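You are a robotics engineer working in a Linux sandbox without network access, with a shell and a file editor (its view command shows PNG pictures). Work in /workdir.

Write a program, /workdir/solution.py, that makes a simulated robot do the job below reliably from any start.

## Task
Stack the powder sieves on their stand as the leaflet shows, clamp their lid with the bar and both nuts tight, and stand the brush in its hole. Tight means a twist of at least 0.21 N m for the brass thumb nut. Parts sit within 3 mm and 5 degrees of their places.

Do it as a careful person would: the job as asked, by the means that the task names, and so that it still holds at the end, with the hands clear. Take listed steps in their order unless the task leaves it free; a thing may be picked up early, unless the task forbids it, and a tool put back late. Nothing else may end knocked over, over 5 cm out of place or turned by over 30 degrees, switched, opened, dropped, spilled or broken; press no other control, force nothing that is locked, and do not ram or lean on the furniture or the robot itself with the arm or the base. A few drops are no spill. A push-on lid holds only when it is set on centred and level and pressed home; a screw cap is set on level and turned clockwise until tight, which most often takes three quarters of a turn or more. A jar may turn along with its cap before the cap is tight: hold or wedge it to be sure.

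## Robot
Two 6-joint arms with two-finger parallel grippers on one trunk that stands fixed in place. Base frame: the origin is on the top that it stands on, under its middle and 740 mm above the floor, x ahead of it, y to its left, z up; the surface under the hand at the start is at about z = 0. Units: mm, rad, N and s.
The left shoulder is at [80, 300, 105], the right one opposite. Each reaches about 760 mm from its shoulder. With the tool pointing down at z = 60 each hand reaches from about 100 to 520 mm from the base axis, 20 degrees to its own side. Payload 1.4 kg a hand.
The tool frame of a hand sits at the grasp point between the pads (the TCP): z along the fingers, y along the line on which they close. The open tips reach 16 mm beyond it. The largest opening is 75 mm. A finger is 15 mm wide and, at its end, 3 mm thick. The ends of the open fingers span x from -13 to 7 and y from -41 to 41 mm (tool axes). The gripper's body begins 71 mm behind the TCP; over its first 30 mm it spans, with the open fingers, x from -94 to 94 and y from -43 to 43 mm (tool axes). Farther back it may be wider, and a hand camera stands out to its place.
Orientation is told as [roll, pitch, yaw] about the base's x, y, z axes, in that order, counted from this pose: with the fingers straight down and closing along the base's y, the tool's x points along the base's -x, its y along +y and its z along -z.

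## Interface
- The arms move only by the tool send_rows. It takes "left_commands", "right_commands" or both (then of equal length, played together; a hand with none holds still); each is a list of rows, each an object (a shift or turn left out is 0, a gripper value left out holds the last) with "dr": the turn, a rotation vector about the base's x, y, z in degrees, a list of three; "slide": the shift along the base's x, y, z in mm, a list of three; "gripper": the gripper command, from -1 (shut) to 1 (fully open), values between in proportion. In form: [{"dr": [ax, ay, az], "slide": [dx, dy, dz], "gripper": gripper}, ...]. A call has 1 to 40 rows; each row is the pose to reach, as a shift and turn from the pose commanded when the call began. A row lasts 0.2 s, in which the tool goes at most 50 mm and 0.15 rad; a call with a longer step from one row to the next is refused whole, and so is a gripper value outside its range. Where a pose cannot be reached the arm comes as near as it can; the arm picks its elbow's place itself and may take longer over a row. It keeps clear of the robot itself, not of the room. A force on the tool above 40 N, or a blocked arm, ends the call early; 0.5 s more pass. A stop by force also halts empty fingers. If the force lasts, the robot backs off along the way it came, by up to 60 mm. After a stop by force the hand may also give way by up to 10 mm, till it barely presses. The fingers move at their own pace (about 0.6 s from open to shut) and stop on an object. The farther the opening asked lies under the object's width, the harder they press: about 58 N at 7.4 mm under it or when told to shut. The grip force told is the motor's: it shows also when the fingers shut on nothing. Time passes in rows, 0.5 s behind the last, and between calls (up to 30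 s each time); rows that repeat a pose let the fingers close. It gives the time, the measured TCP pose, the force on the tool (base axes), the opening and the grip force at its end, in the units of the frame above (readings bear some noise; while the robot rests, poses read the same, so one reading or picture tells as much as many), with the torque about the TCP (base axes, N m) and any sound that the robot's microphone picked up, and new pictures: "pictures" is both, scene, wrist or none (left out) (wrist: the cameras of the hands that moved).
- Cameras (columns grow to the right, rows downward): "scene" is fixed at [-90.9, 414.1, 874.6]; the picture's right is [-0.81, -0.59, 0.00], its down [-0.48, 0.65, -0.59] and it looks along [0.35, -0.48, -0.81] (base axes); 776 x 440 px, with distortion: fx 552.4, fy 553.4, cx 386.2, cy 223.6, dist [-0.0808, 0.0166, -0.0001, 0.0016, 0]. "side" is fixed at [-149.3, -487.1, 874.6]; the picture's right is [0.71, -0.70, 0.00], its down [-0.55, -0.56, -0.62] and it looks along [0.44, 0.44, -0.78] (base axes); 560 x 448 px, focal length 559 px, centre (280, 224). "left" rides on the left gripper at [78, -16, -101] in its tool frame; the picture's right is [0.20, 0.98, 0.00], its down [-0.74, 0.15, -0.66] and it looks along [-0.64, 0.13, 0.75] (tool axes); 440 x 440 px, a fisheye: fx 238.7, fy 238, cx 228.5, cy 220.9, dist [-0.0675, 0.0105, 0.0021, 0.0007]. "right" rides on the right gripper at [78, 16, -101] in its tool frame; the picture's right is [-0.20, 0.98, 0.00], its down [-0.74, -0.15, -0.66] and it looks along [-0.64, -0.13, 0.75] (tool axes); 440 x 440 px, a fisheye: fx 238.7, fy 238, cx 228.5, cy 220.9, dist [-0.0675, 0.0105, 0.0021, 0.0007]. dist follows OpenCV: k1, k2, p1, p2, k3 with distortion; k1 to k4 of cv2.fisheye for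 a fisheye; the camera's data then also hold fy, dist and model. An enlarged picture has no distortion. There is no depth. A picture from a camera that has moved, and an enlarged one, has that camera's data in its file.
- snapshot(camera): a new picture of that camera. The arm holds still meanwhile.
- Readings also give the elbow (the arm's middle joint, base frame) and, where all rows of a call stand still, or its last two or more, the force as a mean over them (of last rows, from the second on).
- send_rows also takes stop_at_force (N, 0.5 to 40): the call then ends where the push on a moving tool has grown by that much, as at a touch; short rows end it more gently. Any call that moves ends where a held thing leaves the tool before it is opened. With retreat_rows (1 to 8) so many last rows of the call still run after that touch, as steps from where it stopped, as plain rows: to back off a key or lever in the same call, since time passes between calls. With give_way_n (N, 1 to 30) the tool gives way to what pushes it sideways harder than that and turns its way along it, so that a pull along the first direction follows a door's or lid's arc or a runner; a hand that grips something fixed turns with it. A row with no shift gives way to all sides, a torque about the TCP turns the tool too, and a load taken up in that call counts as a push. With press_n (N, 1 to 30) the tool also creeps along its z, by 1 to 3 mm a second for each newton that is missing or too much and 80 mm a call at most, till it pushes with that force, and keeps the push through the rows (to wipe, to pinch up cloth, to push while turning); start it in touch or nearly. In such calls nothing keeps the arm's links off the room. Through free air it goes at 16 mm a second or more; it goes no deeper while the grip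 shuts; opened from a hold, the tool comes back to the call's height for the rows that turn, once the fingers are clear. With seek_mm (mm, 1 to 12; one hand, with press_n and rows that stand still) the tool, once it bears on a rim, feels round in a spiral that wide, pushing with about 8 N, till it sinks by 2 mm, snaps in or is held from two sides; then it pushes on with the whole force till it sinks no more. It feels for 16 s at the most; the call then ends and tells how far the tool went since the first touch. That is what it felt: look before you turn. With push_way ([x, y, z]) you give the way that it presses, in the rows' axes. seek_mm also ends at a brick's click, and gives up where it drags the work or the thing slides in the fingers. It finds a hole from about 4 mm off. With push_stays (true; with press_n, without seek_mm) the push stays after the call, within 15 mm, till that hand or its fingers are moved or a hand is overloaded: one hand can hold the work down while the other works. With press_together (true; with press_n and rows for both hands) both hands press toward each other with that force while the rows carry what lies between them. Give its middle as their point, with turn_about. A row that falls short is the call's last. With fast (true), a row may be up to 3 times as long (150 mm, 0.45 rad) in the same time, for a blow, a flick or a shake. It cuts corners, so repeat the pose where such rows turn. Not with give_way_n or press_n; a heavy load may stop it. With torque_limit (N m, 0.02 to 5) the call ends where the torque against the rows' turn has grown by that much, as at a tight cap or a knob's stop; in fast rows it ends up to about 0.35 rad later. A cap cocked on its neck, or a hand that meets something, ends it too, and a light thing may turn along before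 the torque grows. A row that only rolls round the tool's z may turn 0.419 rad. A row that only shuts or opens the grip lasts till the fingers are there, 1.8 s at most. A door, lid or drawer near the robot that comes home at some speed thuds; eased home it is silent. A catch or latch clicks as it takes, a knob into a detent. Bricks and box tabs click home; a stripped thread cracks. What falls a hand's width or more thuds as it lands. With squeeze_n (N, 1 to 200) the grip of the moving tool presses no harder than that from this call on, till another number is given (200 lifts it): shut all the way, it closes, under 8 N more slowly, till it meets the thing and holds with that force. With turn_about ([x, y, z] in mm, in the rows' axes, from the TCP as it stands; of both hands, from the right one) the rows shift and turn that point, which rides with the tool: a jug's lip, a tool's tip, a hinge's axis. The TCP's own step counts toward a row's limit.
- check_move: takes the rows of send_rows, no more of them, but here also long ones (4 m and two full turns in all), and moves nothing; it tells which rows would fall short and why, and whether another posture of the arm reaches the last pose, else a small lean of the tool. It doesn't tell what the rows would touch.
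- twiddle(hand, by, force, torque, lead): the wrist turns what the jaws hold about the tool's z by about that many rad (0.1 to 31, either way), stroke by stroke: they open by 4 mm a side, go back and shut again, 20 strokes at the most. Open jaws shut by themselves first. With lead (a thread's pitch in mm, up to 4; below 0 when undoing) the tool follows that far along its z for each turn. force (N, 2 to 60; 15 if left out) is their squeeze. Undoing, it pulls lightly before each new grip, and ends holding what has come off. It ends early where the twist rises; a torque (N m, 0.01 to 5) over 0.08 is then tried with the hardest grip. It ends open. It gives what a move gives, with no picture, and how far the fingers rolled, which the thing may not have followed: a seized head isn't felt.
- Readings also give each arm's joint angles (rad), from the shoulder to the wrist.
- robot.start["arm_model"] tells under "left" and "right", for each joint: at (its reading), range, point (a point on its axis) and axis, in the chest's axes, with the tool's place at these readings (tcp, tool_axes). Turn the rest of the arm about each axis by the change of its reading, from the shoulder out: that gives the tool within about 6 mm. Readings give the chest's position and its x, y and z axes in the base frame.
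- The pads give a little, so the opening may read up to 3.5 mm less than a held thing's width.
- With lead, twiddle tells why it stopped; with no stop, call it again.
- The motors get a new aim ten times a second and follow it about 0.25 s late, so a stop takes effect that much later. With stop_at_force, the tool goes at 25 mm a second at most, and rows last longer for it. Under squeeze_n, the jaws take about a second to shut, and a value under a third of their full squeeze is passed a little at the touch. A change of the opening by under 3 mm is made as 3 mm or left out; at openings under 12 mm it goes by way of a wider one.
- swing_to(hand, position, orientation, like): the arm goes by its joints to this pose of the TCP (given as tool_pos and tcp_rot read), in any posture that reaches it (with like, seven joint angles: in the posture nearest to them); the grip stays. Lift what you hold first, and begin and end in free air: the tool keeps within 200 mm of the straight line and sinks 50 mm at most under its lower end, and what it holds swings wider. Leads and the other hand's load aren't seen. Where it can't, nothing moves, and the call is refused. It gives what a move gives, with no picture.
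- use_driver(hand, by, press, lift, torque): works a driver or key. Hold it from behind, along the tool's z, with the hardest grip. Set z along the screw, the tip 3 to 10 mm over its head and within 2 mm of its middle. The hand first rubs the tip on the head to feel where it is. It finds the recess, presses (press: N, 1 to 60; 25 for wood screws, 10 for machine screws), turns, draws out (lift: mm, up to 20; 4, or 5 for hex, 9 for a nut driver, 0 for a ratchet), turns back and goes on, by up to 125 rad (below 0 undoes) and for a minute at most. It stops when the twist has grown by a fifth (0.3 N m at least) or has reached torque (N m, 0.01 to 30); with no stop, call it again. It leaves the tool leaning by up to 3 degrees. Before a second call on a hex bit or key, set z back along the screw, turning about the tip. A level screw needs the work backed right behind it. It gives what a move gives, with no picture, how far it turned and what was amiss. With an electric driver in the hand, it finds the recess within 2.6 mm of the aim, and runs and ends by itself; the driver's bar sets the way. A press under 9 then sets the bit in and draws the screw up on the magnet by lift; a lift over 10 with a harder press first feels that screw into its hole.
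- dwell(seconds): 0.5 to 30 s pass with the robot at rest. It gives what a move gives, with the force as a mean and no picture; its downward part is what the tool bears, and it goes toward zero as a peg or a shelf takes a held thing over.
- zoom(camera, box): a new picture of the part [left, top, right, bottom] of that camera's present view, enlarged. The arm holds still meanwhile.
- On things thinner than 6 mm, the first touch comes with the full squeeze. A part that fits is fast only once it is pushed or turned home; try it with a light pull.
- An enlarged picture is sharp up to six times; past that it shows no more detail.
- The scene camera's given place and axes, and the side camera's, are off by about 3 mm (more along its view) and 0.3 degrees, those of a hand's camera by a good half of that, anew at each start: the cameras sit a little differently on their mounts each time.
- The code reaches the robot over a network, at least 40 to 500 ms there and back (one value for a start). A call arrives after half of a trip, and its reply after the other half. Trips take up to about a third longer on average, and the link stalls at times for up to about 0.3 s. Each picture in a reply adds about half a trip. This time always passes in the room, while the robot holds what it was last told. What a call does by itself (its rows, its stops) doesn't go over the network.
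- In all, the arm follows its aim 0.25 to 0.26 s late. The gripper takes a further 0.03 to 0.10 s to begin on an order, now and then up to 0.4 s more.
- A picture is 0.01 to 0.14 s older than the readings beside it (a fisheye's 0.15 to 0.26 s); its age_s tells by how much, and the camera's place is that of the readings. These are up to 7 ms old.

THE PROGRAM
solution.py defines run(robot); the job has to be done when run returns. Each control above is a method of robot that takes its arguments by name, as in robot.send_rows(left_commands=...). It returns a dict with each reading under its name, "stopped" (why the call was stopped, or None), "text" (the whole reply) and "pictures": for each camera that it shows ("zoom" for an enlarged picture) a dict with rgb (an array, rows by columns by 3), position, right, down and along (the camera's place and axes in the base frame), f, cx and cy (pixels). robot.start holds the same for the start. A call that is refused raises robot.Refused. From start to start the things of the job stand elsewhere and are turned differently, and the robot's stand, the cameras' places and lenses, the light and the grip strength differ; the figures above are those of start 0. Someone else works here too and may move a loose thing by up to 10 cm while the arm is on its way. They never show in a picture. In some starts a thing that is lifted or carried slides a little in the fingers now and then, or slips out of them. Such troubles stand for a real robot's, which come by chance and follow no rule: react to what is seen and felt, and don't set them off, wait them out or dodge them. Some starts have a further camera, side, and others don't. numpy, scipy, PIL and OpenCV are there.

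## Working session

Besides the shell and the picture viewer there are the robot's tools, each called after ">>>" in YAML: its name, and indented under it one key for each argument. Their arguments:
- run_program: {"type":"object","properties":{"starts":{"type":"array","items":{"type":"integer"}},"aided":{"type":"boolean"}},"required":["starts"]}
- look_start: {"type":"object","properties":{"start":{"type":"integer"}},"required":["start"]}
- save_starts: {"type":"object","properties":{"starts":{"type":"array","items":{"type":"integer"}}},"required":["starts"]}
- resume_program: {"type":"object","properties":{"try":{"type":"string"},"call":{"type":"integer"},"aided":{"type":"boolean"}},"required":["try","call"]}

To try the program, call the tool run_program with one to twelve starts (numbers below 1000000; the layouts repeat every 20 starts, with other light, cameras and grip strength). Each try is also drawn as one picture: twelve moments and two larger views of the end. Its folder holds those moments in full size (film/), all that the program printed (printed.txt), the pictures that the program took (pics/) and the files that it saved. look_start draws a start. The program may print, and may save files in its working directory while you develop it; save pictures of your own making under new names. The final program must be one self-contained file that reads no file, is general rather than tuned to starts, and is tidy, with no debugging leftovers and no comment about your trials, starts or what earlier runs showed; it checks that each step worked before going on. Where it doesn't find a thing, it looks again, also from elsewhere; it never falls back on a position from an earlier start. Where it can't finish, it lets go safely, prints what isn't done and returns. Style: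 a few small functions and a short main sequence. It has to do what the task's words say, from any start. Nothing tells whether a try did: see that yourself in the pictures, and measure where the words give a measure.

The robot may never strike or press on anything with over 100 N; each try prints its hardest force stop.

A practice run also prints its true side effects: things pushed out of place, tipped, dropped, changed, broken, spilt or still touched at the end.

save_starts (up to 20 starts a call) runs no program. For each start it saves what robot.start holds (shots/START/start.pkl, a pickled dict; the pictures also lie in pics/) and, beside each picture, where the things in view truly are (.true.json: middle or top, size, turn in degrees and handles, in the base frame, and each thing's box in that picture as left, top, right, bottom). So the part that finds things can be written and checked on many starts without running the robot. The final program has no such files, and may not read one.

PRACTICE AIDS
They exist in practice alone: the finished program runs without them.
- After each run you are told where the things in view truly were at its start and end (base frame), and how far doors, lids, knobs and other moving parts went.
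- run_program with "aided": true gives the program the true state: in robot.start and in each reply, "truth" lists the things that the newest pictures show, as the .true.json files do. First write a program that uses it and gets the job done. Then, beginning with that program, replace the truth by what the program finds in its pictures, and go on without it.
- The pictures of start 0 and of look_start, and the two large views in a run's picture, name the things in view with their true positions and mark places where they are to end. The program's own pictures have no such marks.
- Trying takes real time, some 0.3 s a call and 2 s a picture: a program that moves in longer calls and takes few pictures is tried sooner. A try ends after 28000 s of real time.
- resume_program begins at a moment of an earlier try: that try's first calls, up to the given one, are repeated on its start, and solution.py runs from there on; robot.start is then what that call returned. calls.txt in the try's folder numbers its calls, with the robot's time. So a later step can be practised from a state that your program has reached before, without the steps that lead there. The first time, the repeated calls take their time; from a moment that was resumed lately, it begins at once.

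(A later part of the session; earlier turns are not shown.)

```bash
cd /workdir; ls; wc -l src/*.py solution.py; cmp solution.py bak/solution_038.py && echo same
```

```text
__pycache__
acc.py
ana.py
bak
build.sh
common.py
dev_common.py
dev_exp.py
dev_exp_lidbar.py
dev_first.py
dev_job.py
dev_place.py
dev_survey.py
dev_util.py
dev_x.py
devlib.py
dims.py
e1.py
e2.py
e3.py
e4.py
e5.py
e6.py
ed.py
exp.py
kin.py
last.sh
log.txt
mont.py
pics
probe.py
replay.py
runs
shots
sl.py
solution.py
src
src_old
start0
t1.py
t10.py
t11.py
t12.py
t13.py
t14.py
t15.py
t16.py
t17.py
t18.py
t19.py
t2.py
t20.py
t21.py
t22.py
t23.py
t24.py
t25.py
t26.py
t27.py
t28.py
t29.py
t3.py
t30.py
t31.py
t32.py
t33.py
t34.py
t35.npy
t35.py
t36.py
t37.py
t4.py
t40.py
t41.py
t41_brush.pkl
t41_sieve,lid,nut.pkl
t42.py
t43.py
t44.py
t45.py
t5.py
t50.py
t51.py
t52.py
t53.py
t6.py
t7.py
t8.py
t9.py
t_bar.py
truthlib.py
v
vis.py
   269 src/1_geometry.py
   165 src/2_vision.py
   249 src/3_arm.py
   103 src/4_room.py
   227 src/5_finding.py
   256 src/6_handling.py
   143 src/7_job.py
  1404 solution.py
  2816 total
same
```

```bash
cd /workdir; diff -ru bak/src_038 src | head -150; cat build.sh
```

```text
diff -ru bak/src_038/2_vision.py src/2_vision.py
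--- bak/src_038/2_vision.py	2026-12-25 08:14:22.832677268 +0000
+++ src/2_vision.py	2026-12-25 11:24:35.219214157 +0000
@@ -40,9 +40,9 @@
         return (unit(self.eye - T[..., :3, 3]) * T[..., :3, 2]).sum(-1)
 
     def plain(self, shape, T):
-        """Whether a part at T shows well enough to be told: most of it, and a flat one not edge-on."""
-        points = spread(T, shape.points[::len(shape.points) // 12])
-        return (self.shows(points).mean(-1) > 0.75) & ((abs(self.facing(T)) > 0.3) | (shape is BRUSH))
+        """Whether a part at T shows well enough to be told: most of it, and a flat one at a slant."""
+        points, facing = spread(T, shape.points[::len(shape.points) // 12]), abs(self.facing(T))
+        return (self.shows(points).mean(-1) > 0.75) & ((0.3 < facing) & (facing < 0.985) | (shape is BRUSH))
 
     def sample(self, pixels, image=None):
         return cv2.remap(self.image if image is None else image, np.float32(pixels), None, cv2.INTER_LINEAR,
diff -ru bak/src_038/4_room.py src/4_room.py
--- bak/src_038/4_room.py	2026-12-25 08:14:22.832724910 +0000
+++ src/4_room.py	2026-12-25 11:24:35.221093194 +0000
@@ -14,7 +14,7 @@
     def __init__(self, robot):
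         self.arms = left, right = Arm(robot, 'left'), Arm(robot, 'right')
         left.other, right.other, self.robot = right, left, robot
-        self.stand, self.stack, self.last_seen = pose(), [], None
+        self.stand, self.stack, self.last_seen, self.setbacks = pose(), [], None, 0
         self.loose, self.things, self.looks = list(PARTS), {}, {}
 
     def lost(self):
diff -ru bak/src_038/5_finding.py src/5_finding.py
--- bak/src_038/5_finding.py	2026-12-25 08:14:22.832747594 +0000
+++ src/5_finding.py	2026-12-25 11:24:35.220630393 +0000
@@ -159,9 +159,12 @@
 
 def inspect(room, arm, part, T):
     """A closer look at a part that seems to lie at T; gives its pose, the share that is found, and its looks."""
-    shape, slack, guesses = part.shape, (5, 5, 5, *part.sway), [T]
-    if room.last_seen is not None and FALLS[shape].tilts:
-        guesses += [pose(shape.footing(T)) @ rest for rest in rests(shape, True)]
+    shape, slack, guesses, middle = part.shape, (5, 5, 5, *part.sway), [T], part.shape.points.mean(0)
+    if shape is not BAR:
+        frames = supports(room, T[None, :3, 3] * (1, 1, 0))
+        guesses += [pose(apply(T, middle), frame[:3, :3]) @ pose(-middle) for frame in frames]
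+        if room.last_seen is not None:
+            guesses += [pose(shape.footing(T)) @ rest for rest in rests(shape, True)]
     view = arm.look(np.vstack([apply(guess, shape.points) for guess in guesses]), 14)
     fits = sorted((view.search(shape, guess, slack, tries=0) for guess in guesses), key=lambda found: -found[1])
     T, share = max((view.search(shape, T, slack, tries=4) for T, _ in fits[:6]),
@@ -200,7 +203,10 @@
 
 
 def find(room):
-    """Look over the table, first near where a part went missing, till all loose parts are found."""
+    """Look over the table, first near where a part went missing, till all loose parts are found.
+
+    If one is not, it may have been taken for another of its kind, so these are all forgotten.
+    """
     spots, near = table_top(room, 30) + 25 * Z, room.last_seen
     weights = np.ones(len(spots))
     if near is not None:
@@ -215,5 +221,7 @@
                 view = arm.look()
             pick_out(room, arm, view)
             weights[in_sight(room, view, spots)] *= 0.15
-    if room.lost():
-        raise Trouble('not found: ' + ', '.join(room.lost()))
+    if lost := room.lost():
+        kinds = [PARTS[name].shape for name in lost]
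+        room.things = {name: T for name, T in room.things.items() if PARTS[name].shape not in kinds}
+        raise Trouble('not found: ' + ', '.join(lost))
diff -ru bak/src_038/6_handling.py src/6_handling.py
--- bak/src_038/6_handling.py	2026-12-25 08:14:22.832790882 +0000
+++ src/6_handling.py	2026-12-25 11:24:35.221329385 +0000
@@ -47,7 +47,7 @@
 
 
 def plan(room, name, T, onward):
-    """An arm and grasp that suit the part at T, and if it is to go onward, its route too."""
+    """An arm and grasp that suit the part at T, and if it is to go onward, its route too. Setbacks vary the choice."""
     options, route = [], room.route(name)
     way = route.way if norm((T - route.goal)[:2, 3]) < 25 else FROM_ABOVE
     for arm, (grip, lean) in product(room.arms, grasps(PARTS[name], T, onward)):
@@ -57,7 +57,7 @@
             for start in approaches(room, arm, hand, T, way, grip.yaws, gap, [name]):
                 eases = np.array([start.ease / 1.3, (goal or start).ease])
                 merit = min(*eases, 14) + 0.05 * eases.sum() - 0.2 * abs(least_tilt(grip, lean))
-                options.append((merit, Plan(arm, grip, lean, start, goal)))
+                options.append((CHANCE.normal(merit, 0.5 * room.setbacks), Plan(arm, grip, lean, start, goal)))
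     for _, option in sorted(options, key=lambda option: -option[0])[:12]:
         poses = along(option.start.end, [*option.start.way, (0, 0, 0)]) @ grasp(option.grip, option.lean)
         if option.arm.can_reach(*option.arm.joints(poses)[0]):
diff -ru bak/src_038/7_job.py src/7_job.py
--- bak/src_038/7_job.py	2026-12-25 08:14:22.832770228 +0000
+++ src/7_job.py	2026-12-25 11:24:35.221765937 +0000
@@ -111,7 +111,7 @@
 
 def persist(room, step, name):
     """Repeat a step, each time from clear hands, till it tells that it is done."""
-    doubt = False
+    doubt, room.setbacks = False, 0
     for _ in range(15):
         try:
             clear_hands(room)
@@ -121,7 +121,7 @@
                 return
         except (Trouble, room.robot.Refused) as trouble:
             print(f'{name}: {trouble}')
-            doubt = not isinstance(trouble, NoWay)
+            doubt, room.setbacks = not isinstance(trouble, NoWay), room.setbacks + 1
             if doubt and name in room.things:
                 room.miss(name)
     raise Trouble(f'{name}: given up')
#!/bin/bash
cd /workdir; cat src/*.py "$@" > solution.py; python3 -m py_compile solution.py && wc -l solution.py
```

```bash
cd /workdir; cat src/1_geometry.py src/2_vision.py
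```

```text
"""Stack the powder sieves, clamp their lid with the bar and both nuts, and stand the brush in its hole.

Places are given in the stand's frame: the origin lies on the table under the seat, y runs along the two
rods and z is up. Each arm learns its joint errors from its camera's views of the stand, and each grasp
and placement is measured with that camera just before it is made.
"""
from collections import ChainMap, namedtuple
from contextlib import suppress
from functools import lru_cache
from itertools import islice, permutations, product

import cv2
import numpy as np
from numpy.linalg import inv, norm
from scipy.optimize import least_squares, linear_sum_assignment
from scipy.spatial import cKDTree
from scipy.spatial.transform import Rotation

X, Y, Z = np.eye(3)
CHANCE = np.random.default_rng(0)
DOWN = np.diag([-1.0, 1.0, -1.0])
BOARD_TOP, PLATE_TOP, ROD_TOP, RODS = 12.0, 32.0, 223.0, (55.0, -55.0)
SEAT, PITCH, THREAD_TOP, CLAMPED, BRUSH_HOLE = 34.0, 20.0, 215.0, 208.0, (-22.0, -88.0, 18.0)


class Trouble(Exception):
    """A step did not work out."""


class NoWay(Trouble):
    """A move cannot be made, and was not begun."""


# ---------------------------------------------------------------- geometry

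def pose(place=(0, 0, 0), axes=np.eye(3)):
    T = np.eye(4)
    T[:3, :3], T[:3, 3] = axes, place
    return T


def rot(vector):
    return Rotation.from_rotvec(vector).as_matrix()


def rotvec(axes):
    return Rotation.from_matrix(np.reshape(axes, (-1, 3, 3))).as_rotvec().reshape(np.shape(axes)[:-1])


def turn(axis, degrees):
    return pose(axes=rot(np.asarray(axis, float) * np.radians(degrees)))


def moved(x):
    return pose(x[:3], rot(x[3:]))


def lift(height):
    return pose(Z * height)


def apply(T, points):
    return np.asarray(points, float) @ T[:3, :3].T + T[:3, 3]


def spread(poses, points):
    """The points as each of the poses places them."""
    return points @ np.swapaxes(poses[..., :3, :3], -1, -2) + poses[..., None, :3, 3]


def unit(v):
    return v / np.maximum(norm(v, axis=-1, keepdims=True), 1e-9)


def difference(A, B):
    """The shift and turn that lead from pose B to pose A."""
    return np.concatenate([A[..., :3, 3] - B[..., :3, 3],
                           rotvec(A[..., :3, :3] @ np.swapaxes(B[..., :3, :3], -1, -2))], -1)


def tilt(T):
    return np.degrees(np.arccos(np.clip(T[2, 2], -1, 1)))


def fallen(T):
    return T[..., 2, 2] < 0.7


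def hand_pose(place, yaw, lean):
    """A tool pose; with a positive lean the fingers point away from the camera's side."""
    return pose(place) @ turn(Z, yaw) @ turn(Y, -lean) @ pose(axes=DOWN)


def path(corners, step):
    """Evenly spaced points along a line through the corners, and its direction at each."""
    corners = np.array(corners, float)
    lengths = np.r_[0, np.cumsum(norm(np.diff(corners, axis=0), axis=1))]
    at = np.linspace(0, lengths[-1], 2 * max(len(corners) // 4 + 2, int(lengths[-1] / step)) + 1)
    points = np.stack([np.interp(at, lengths, c) for c in corners.T], 1)
    return points[1::2], unit(points[2::2] - points[:-2:2])


def bearings(degrees):
    return np.c_[np.cos(np.radians(degrees)), np.sin(np.radians(degrees))]


class Prism(namedtuple('Prism', 'x y a b r foot top sides', defaults=[64])):
    """An upright solid whose outline is a rectangle with half sizes a and b and corners of radius r."""

    def rim(self, z):
        ways = bearings((np.arange(self.sides + 1) + 0.5) * 360 / self.sides)
        corners = self[:2] + np.sign(ways) * (self.a - self.r, self.b - self.r) + self.r * ways
        return np.c_[corners, [z] * len(ways)]

    def flanks(self, eye):
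        """The two upright lines that bound it as seen from the eye."""
        if abs(eye[0] - self.x) < self.a + 5 and abs(eye[1] - self.y) < self.b + 5:
            return []
        foot, top = self.rim(self.foot), self.rim(self.top)
        aside = np.angle((foot - eye) @ (1, 1j, 0) / complex(self.x - eye[0], self.y - eye[1]))
        return [(foot[i], top[i]) for i in (aside.argmin(), aside.argmax())]

    def hides(self, points, eye):
        x, y, a, b, r, foot, top, sides = self
        faces = np.vstack([np.pad(bearings(np.arange(0, 180, 15)), ((0, 0), (0, 1))), Z])
        half = np.r_[abs(faces[:-1]) @ (a - r, b - r, 0) + r * np.cos(np.pi / sides), (top - foot) / 2] - 0.3
        rates = (eye - points) @ faces.T + 1e-9
        middle, span = ((x, y, (foot + top) / 2) - points) @ faces.T / rates, half / abs(rates)
        return np.maximum((middle - span).max(1), 0) < np.minimum((middle + span).min(1), 1)

    def distance(self, points):
        def outside(u, v):
            return np.where((u > 0) & (v > 0), np.hypot(u, v), np.maximum(u, v))

        x, y, z = np.moveaxis(points, -1, 0)
        aside = outside(abs(x - self.x) - self.a + self.r, abs(y - self.y) - self.b + self.r) - self.r
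        return outside(aside, np.maximum(self.foot - z, z - self.top))


def drum(r, foot, top, x=0, y=0, sides=64):
    return Prism(x, y, r, r, r, foot, top, sides)


def ring(r, z, x=0, y=0):
    return drum(r, z, z, x, y).rim(z)


class Shape:
    """Prisms and the lines that show on them. Blanks take up room and hide things, but are not looked for.

    Where the share `sure` of its outline is found in a picture, it is taken to be there. `bare` is how it
    looks when it has fallen, if more of it shows then.
    """

    def __init__(self, solids, lines=(), blanks=(), step=2.0, sure=0.5, bare=None):
        self.outlined, self.solids, self.step, self.sure = solids, [*solids, *blanks], step, sure
        self.bare = bare or self
        rims = [solid.rim(z) for solid in solids for z in (solid.foot, solid.top)]
        self.lines = [path(corners, step) for corners in [*rims, *lines]]
        self.points = np.vstack([points for points, _ in self.lines])

    def footing(self, T):
        """The spot under its middle on which it rests at this pose."""
        hull = apply(T, np.vstack([solid.rim(z)[1:] for solid in self.solids for z in (solid.foot, solid.top)]))
        return np.r_[(hull.min(0) + hull.max(0))[:2] / 2, hull[:, 2].min()]

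    def lying(self, degrees):
        """Its pose when it is tipped over by so much and rests on the origin."""
        return pose(-self.footing(turn(Y, degrees))) @ turn(Y, degrees)

    def edges(self, eye):
        """Points and directions of the edges that show from the eye; its sole shows from below alone."""
        flanks = [path(ends, self.step) for solid in self.outlined for ends in solid.flanks(eye)]
        points, ways = map(np.vstack, zip(*self.lines, *flanks))
        seen = ~np.any([solid.hides(points, eye) for solid in self.solids] + [(points[:, 2] <= 0) & (eye[2] > 0)], 0)
        return points[seen], ways[seen]

    @lru_cache(None)
    def aspect(self, *direction):
        """Some of the edges that show from afar in this direction."""
        points, ways = self.edges(300 * unit(np.array(direction)))
        return points[::1 + len(points) // 50], ways[::1 + len(points) // 50]

    def distance(self, points):
        return np.min([solid.distance(points) for solid in self.solids], 0)


@lru_cache
def stand_shape(*load):
    """The stand with these prisms on it."""
    rods = [drum(3.9, PLATE_TOP, ROD_TOP - 1.1, y=y) for y in RODS]
    lines = [ring(r, z, y=y) for y in RODS for r, z in ((3.9, 201), (2.8, ROD_TOP))]
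    lines += [ring(6.3, PLATE_TOP, *BRUSH_HOLE[:2]), ring(28, PLATE_TOP)]
    lines += [] if load else [ring(28, 39.5), ring(25, 39.5)]
    return Shape([PLATE, *rods], lines, [drum(28, PLATE_TOP, 39.5), *load])


BOARD, PLATE = Prism(70, -15, 160, 315, 0, -999, BOARD_TOP), Prism(0, -15, 45, 95, 5, BOARD_TOP, PLATE_TOP)
SIEVE = Shape([drum(28, 6, 26)], [ring(25, 26), ring(23.5, 0)], [drum(23.5, 0, 6)], sure=0.6)
LID = Shape([drum(27.9, 5.8, 8.8), drum(9.9, 9.8, 24.9)], [ring(27, 10), ring(23.5, 0)],
            [drum(23.5, 0, 6), drum(26.8, 6, 10)], sure=0.52)
NUT = Shape([drum(14, 5, 16, sides=12), drum(8, 0.1, 5.5, sides=12)], [ring(4.2, 16), ring(4.2, 0)], step=1, sure=0.55)
BAR = Shape([Prism(0, 0, 70, 12, 5, 0.4, 7.9)], [ring(4.9, 7.9, x) for x in RODS] * 3, step=1.5, sure=0.66)
FERRULE, BRISTLES = drum(6.4, 61, 73), [drum(6.1, 73, 97), drum(7.6, 83, 93)]
BARE_BRUSH = Shape([drum(5.8, 2, 61), FERRULE], [ring(6.1, 97), *[ring(4, 0.1), ring(6.4, 61), ring(6.4, 73)] * 2],
                   BRISTLES, step=1.5)
BRUSH = Shape([drum(5.9, 24, 61), FERRULE], [ring(6.1, 97)], [drum(5.9, 0, 24), *BRISTLES], step=1.5, bare=BARE_BRUSH)
FINGERS = Shape([], [np.array(ends) * (1, k, 1) for k in (-1, 1) for ends in (
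    [(-8.8, 37.5, 12), (-37.3, 37.5, -28)], [(-3, 37.5, 14.8), (5, 37.5, 14.8)],
    [(7, 40.3, 12), (7, 42.25, -4)], [(7, 43.55, -10), (7, 57.6, -45)])], step=1)

# How a part is taken: a spot on it and where that lies in the tool's frame, the openings for letting go and
# holding, the openings that tell of a hold, and the tool's leans and yaws against the part.
Grip = namedtuple('Grip', 'spot point free hold gaps leans yaws')
ROUND = range(-180, 180, 15)
FROM_WITHIN = Grip((0, 0, 26), (-3, 0, 1.5), 24, 46, (30, 42), (5, 12, 20, 28, 35), ROUND)
BY_WALL = [Grip((0, y, 26), (-4, 0, 6), 28, 0, (1.5, 13), (-30, -15, 0, 20, 40), ROUND) for y in (-26, 26)]
BY_KNOB = Grip((0, 0, 21), (0, 0, 10), 42, 0, (15, 23), (-30, -20, 5, 15, 25, 30, 35, 40, 45), ROUND)
BY_FLATS = Grip((0, 0, 13), (0, 0, 10), 46, 0, (23, 30), (-25, 5, 25, 30, 35, 40), ROUND)
BY_SIDES = Grip((0, 0, 8.5), (0, 0, 10), 46, 0, (19, 27), (20, 35, 40, 45), (0, 180))
BY_HANDLE = Grip((0, 0, 46), (-1, 0, 11), 36, 0, (7, 17), (45, 50, 55), ROUND)

# How a dropped part comes to rest: its tilts, each with the number of bearings to try, and the grip that turns
# it back, whose leans count from the vertical.
Fall = namedtuple('Fall', 'tilts grip')
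TIPPING = (-35, -15, 0, 20, 45)
ACROSS = Grip((0, 0, 9), (0, 0, 7), 75, 0, (50, 60), TIPPING, ROUND)
FALLS = {SIEVE: Fall({20: 9, 40: 16, 90: 24, 180: 1}, ACROSS),
         LID: Fall({25: 10, 140: 20, 180: 1}, ACROSS),
         BAR: Fall({}, BY_SIDES),
         NUT: Fall({90: 24, 180: 1}, BY_FLATS._replace(spot=(0, 0, 7), point=(0, 0, 11), leans=TIPPING)),
         BRUSH: Fall({90: 48}, BY_HANDLE._replace(point=(0, 0, 12), leans=(10,)))}

# How a part goes to its goal: the offsets that it passes, the height from which it is lowered, the tool's
# yaws there, the points that have to line up, the prisms that stand for it afterwards, and the tilt and
# offset that may stay.
Route = namedtuple('Route', 'goal way hover yaws keys prisms askew aside', defaults=[8, 5])
FRONT, MIDDLE = range(-60, 61, 15), [(0, 0, 0)]


def from_above(*heights):
    return [(0, 0, z) for z in heights]


def onto_stack(level, *prisms):
    way = [(x, 0, 22) for x in (-135, -110, -85, -60, -30, 0)]
    return Route(lift(SEAT + PITCH * level), way, 9, FRONT, MIDDLE, prisms, askew=4, aside=1.2)


# A part: its shape, how far its turns are in doubt, a patch on it (x points to the eye) and that patch's colour
# against the board's, its grips (the first is for the route) and its route. They stand in the leaflet's order.
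Part = namedtuple('Part', 'shape sway patch colour grips route')
WALLS = {'pan': (0.37, 0.38, 0.41), 'white': (0.68, 0.69, 0.71), 'blue': (0.05, 0.16, 0.39),
         'yellow': (0.6, 0.45, 0.01), 'green': (0.05, 0.28, 0.12), 'red': (0.38, 0.05, 0.03),
         'black': (0.04, 0.04, 0.04)}
NUTS = ('left nut', 'right nut')
PARTS = {name: Part(SIEVE, (0.06, 0.06, 0.01), ring(25, 21)[20:44], WALLS[name], [FROM_WITHIN, *BY_WALL],
                    onto_stack(k, drum(28, 40 + PITCH * k, 60 + PITCH * k))) for k, name in enumerate(WALLS)}
PARTS['lid'] = Part(LID, (0.06, 0.06, 0.01), ring(6, 25), (0.29, 0.3, 0.33), [BY_KNOB], onto_stack(
    len(WALLS), drum(28, 180, 184), drum(10, 184, 200)))
PARTS['bar'] = Part(BAR, (0.01, 0.04, 0.05), ring(8, 8), (0.73, 0.74, 0.77), [BY_SIDES], Route(
    lift(200), from_above(70, 42, 33), 27, (-90, 90), [(x, 0, 0) for x in RODS], [Prism(0, 0, 12, 70, 5, 200, 208)]))
PARTS |= {name: Part(NUT, (0.05, 0.05, 0.15), ring(9, 16), (0.72, 0.55, 0.17), [BY_FLATS], Route(
    pose((0, y, THREAD_TOP)), from_above(60, 40, 18), 11, ROUND, MIDDLE, [drum(14, 210, 231, y=y)]))
    for name, y in zip(NUTS, RODS)}
HANDLE = path([(5.9, 0, 30), (5.9, 0, 58)], 2)[0]
PARTS['brush'] = Part(BRUSH, (0.04, 0.04, 0.01), HANDLE, (0.54, 0.36, 0.21), [BY_HANDLE], Route(
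    pose(BRUSH_HOLE), from_above(76, 51, 25), 18, ROUND, from_above(0, 70), [drum(8.5, 18, 115, *BRUSH_HOLE[:2])]))


# ---------------------------------------------------------------- seeing

class View:
    """A hand camera's picture together with the camera's pose."""

    def __init__(self, picture, camera):
        self.lens, self.camera, self.eye = picture, camera, camera[:3, 3]
        self.image = cv2.GaussianBlur(picture['rgb'].astype(np.float32), (0, 0), 0.7)
        self.directions, self.depth = None, np.pad(np.full(np.subtract(self.image.shape[:2], 8), 1e4, np.float32), 4)
        if picture.get('model') == 'fisheye':
            rows, columns = np.indices(self.depth.shape)
            self.depth[np.hypot(columns - picture['cx'], rows - picture['cy']) > picture['f'] * 0.98] = 0

    def without(self, *clouds):
        """Leave out what lies behind these clouds of points."""
        for cloud in clouds:
            hull = cv2.convexHull(np.int32(np.clip(self.project(cloud), -3e4, 3e4)))
            cover = cv2.fillConvexPoly(np.full_like(self.depth, 1e4), hull, norm(cloud - self.eye, axis=1).min())
            self.depth = np.minimum(self.depth, cover)
        return self

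    def project(self, points):
        x, y, z = np.moveaxis((np.asarray(points, float) - self.eye) @ self.camera[:3, :3], -1, 0)
        if self.lens.get('model') == 'fisheye':
            r = np.maximum(np.hypot(x, y), 1e-9)
            angle = np.arctan2(r, z)
            gain = angle * np.polyval([*self.lens['dist'][::-1], 1], angle ** 2) / r
        else:
            gain = 1 / np.maximum(z, 1e-3)
        return np.stack([self.lens['cx'] + self.lens['f'] * gain * x,
                         self.lens['cy'] + self.lens.get('fy', self.lens['f']) * gain * y], -1) - 0.5

    def shows(self, points):
        pixels = np.clip(self.project(points).round(), 0, np.subtract(self.depth.shape[::-1], 1)).astype(int)
        return self.depth[pixels[..., 1], pixels[..., 0]] > norm(points - self.eye, axis=-1)

    def facing(self, T):
        """The cosine of the angle between the z axis of T and the way to the eye."""
        return (unit(self.eye - T[..., :3, 3]) * T[..., :3, 2]).sum(-1)

    def plain(self, shape, T):
        """Whether a part at T shows well enough to be told: most of it, and a flat one at a slant."""
        points, facing = spread(T, shape.points[::len(shape.points) // 12]), abs(self.facing(T))
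        return (self.shows(points).mean(-1) > 0.75) & ((0.3 < facing) & (facing < 0.985) | (shape is BRUSH))

    def sample(self, pixels, image=None):
        return cv2.remap(self.image if image is None else image, np.float32(pixels), None, cv2.INTER_LINEAR,
                         borderMode=cv2.BORDER_REPLICATE)

    def outline(self, shape, T):
        """The shape's visible edge points, with their pixels, normals and weights in the picture."""
        points, ways = (shape.bare if fallen(T) else shape).edges(apply(inv(T), self.eye))
        points, ways = apply(T, points), ways @ T[:3, :3].T
        pixels = self.project(points)
        seen, along = self.shows(points), unit(self.project(points + 0.2 * ways) - pixels)
        weights = norm(np.cross(ways, unit(points - self.eye)), axis=1)[seen]
        return points[seen], pixels[seen], along[seen, ::-1] * (1, -1), weights / max(weights.sum(), 1)

    def edges_near(self, pixels, normals, reach):
        """Offsets and strengths of the picture's edges along each normal."""
        steps = np.arange(-reach - 2, reach + 3)
        track = pixels[:, None] + steps[:, None] * normals[:, None]
        aside = 1.5 * normals[:, None, ::-1] * (1, -1)
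        left, right = self.sample(track + aside), self.sample(track - aside)
        colour = (left + right + self.sample(track)) / 3
        slope = norm(colour[:, 2:] - colour[:, :-2], axis=2) / 2
        before, here, after = slope[:, :-2], slope[:, 1:-1], slope[:, 2:]
        straight = norm(left - right, axis=2)[:, 2:-2] < 1.5 * here
        peak = (here >= before) & (here > after) & (here > 1.2) & straight
        offsets = steps[2:-2] + peak * 0.5 * (before - after) / np.minimum(before - 2 * here + after, -1e-9)
        return offsets, peak * here / (here + 1 + 0.015 * colour[:, 2:-2].mean(2))

    def fit(self, shape, T, slack, frame=None, start=None, reaches=(12, 8, 5, 3, 2, 2)):
        """Move the shape onto the picture's edges; gives its pose and the share of its outline that is found.

        The slack tells how far it is likely to be shifted along, and turned about, the axes of the frame.
        """
        frame, prior = T if frame is None else frame, np.array(slack, float) ** -2
        rest = inv(frame) @ T
        x = np.zeros(6) if start is None else difference(inv(frame) @ start @ inv(rest), pose())
        for reach in reaches:
            points, pixels, normals, weights = self.outline(shape, frame @ moved(x) @ rest)
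            if len(points) < 20:
                return T, 0.0
            offsets, strengths = self.edges_near(pixels, normals, reach)
            shift = np.stack([((self.project(points + 0.1 * a) - pixels) * normals).sum(1) * 10
                              for a in frame[:3, :3].T], 1)
            J, step = np.c_[shift, np.cross(apply(inv(frame), points) - x[:3], shift)], np.zeros(6)
            rows = np.arange(len(points))
            for width in reach * np.array([0.6, 0.45, 0.35, 0.3]):
                match = strengths * np.exp(-0.5 * ((offsets - (J @ step)[:, None]) / width) ** 2)
                best = match.argmax(1)
                weighed = 60 * J.T * weights * match[rows, best] / width ** 2
                step = np.linalg.solve(weighed @ J + np.diag(prior), weighed @ offsets[rows, best] - prior * x)
            x = x + step
        found = (strengths * np.exp(-0.5 * (offsets - (J @ step)[:, None]) ** 2)).max(1) @ weights
        return frame @ moved(x) @ rest, found - 0.004 * prior @ x ** 2

    def edge_field(self):
        """The edges' doubled direction at each pixel, of length 1 where they are clear."""
        if self.directions is None:
            field = ((cv2.Sobel(self.image, -1, 1, 0) + 1j * cv2.Sobel(self.image, -1, 0, 1)) ** 2).sum(2)
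            field *= (self.depth > 90) / (abs(field) + (8 + 0.12 * self.image.mean(2)) ** 2)
            self.directions = cv2.GaussianBlur(np.float32(np.dstack([field.real, field.imag])), (0, 0), 1.5)
        return self.directions

    def scan(self, shape, poses):
        """How well the worst half of the shape's outline matches the picture at each of these poses."""
        eyes = np.round(4 * unit(np.einsum('nij,ni->nj', poses[:, :3, :3], self.eye - poses[:, :3, 3])))
        kinds, scores = np.c_[eyes, fallen(poses)] @ 16 ** np.arange(4), np.zeros(len(poses))
        for kind, first in zip(*np.unique(kinds, return_index=True)):
            model, axes = (shape.bare, [X, Y, Z]) if fallen(poses[first]) else (shape, [X, Y])
            points, ways = model.aspect(*eyes[first])
            pixels, ahead = (self.project(spread(poses[kinds == kind], p)) for p in (points, points + ways))
            match = (self.sample(pixels, self.edge_field()) @ (1, -1j) * (unit(ahead - pixels) @ (1j, -1)) ** 2).real
            halves = (points - points.mean(0)) @ np.vstack([axes, np.negative(axes)]).T > 0
            scores[kinds == kind] = (match @ halves / np.maximum(halves.sum(0), 1)).min(1)
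        return scores * self.plain(shape, poses)

    def slide(self, shape, T, reach):
        """Swing the shape about the eye, by so many millimetres at most, to where its outline matches best."""
        points, pixels, normals, weights = self.outline(shape, T)
        if len(points) < 20:
            return T
        middle = points.mean(0)
        reach = min(80, int(reach * self.lens['f'] / norm(middle - self.eye)))
        field = np.pad(self.edge_field(), ((reach, reach), (reach, reach), (0, 0)))
        doubled = np.float32(np.c_[normals[:, 0] ** 2 - normals[:, 1] ** 2, 2 * normals.prod(1)] * weights[:, None])
        every = 1 + len(points) // 150
        score = sum(field[y:y + 2 * reach + 1, x:x + 2 * reach + 1] @ way
                    for (x, y), way in zip(pixels[::every].round().astype(int), doubled[::every]))
        shift = np.array(np.unravel_index(score.argmax(), score.shape))[::-1] - reach
        across = np.linalg.svd([middle - self.eye])[2][1:]
        aside = np.linalg.solve((self.project(middle + across) - self.project(middle)).T, shift) @ across
        swing = rot(np.cross(unit(middle - self.eye), aside) / norm(middle - self.eye))
        return pose(self.eye - swing @ self.eye, swing) @ T

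    def search(self, shape, T, slack, frame=None, tries=8):
        """The best of several fits that start from different poses within the slack."""
        frame = T if frame is None else frame
        best = self.fit(shape, T, slack, frame)
        for x in np.vstack([np.zeros(6), CHANCE.normal(0, 0.8, (tries, 6)) * slack]):
            start = self.slide(shape, frame @ moved(x) @ inv(frame) @ T, 2 * max(slack))
            best = max(best, self.fit(shape, T, slack, frame, start), key=lambda found: found[1])
            if best[1] > 0.75:
                break
        return best

    def tint(self, part, T, white):
        """The colour of the part's patch against the given white."""
        x, y, z = apply(inv(T), self.eye)
        pixels = self.project(apply(T @ turn(Z, np.degrees(np.arctan2(y, x)) + 180 * (z < 60)), part.patch))
        return np.percentile(self.sample(pixels[None])[0], 35, axis=0) / white

    def mesh(self, T):
        """How patterned the floor of a sieve at T is: above 0 for a mesh, below 0 for sheet metal."""
        eye, floor = apply(inv(T), self.eye), np.vstack([ring(r, 7) for r in (5, 12, 19)])
        floor = apply(T, floor[norm((floor + (eye - floor) * 19 / (eye[2] - 7))[:, :2], axis=1) < 22])
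        if len(floor) < 20 or self.shows(floor).mean() < 0.7:
            return 0
        grey, scale = np.float32(self.lens['rgb'].mean(2)), self.lens['f'] / norm(eye)
        fine, coarse = (cv2.GaussianBlur(grey, (0, 0), size * scale) for size in (0.1, 0.7))
        grain = cv2.GaussianBlur(abs(fine - coarse) / (coarse + 10), (0, 0), scale)
        return np.log(np.median(self.sample(self.project(floor)[None], grain)) / 0.022 + 0.01)
```

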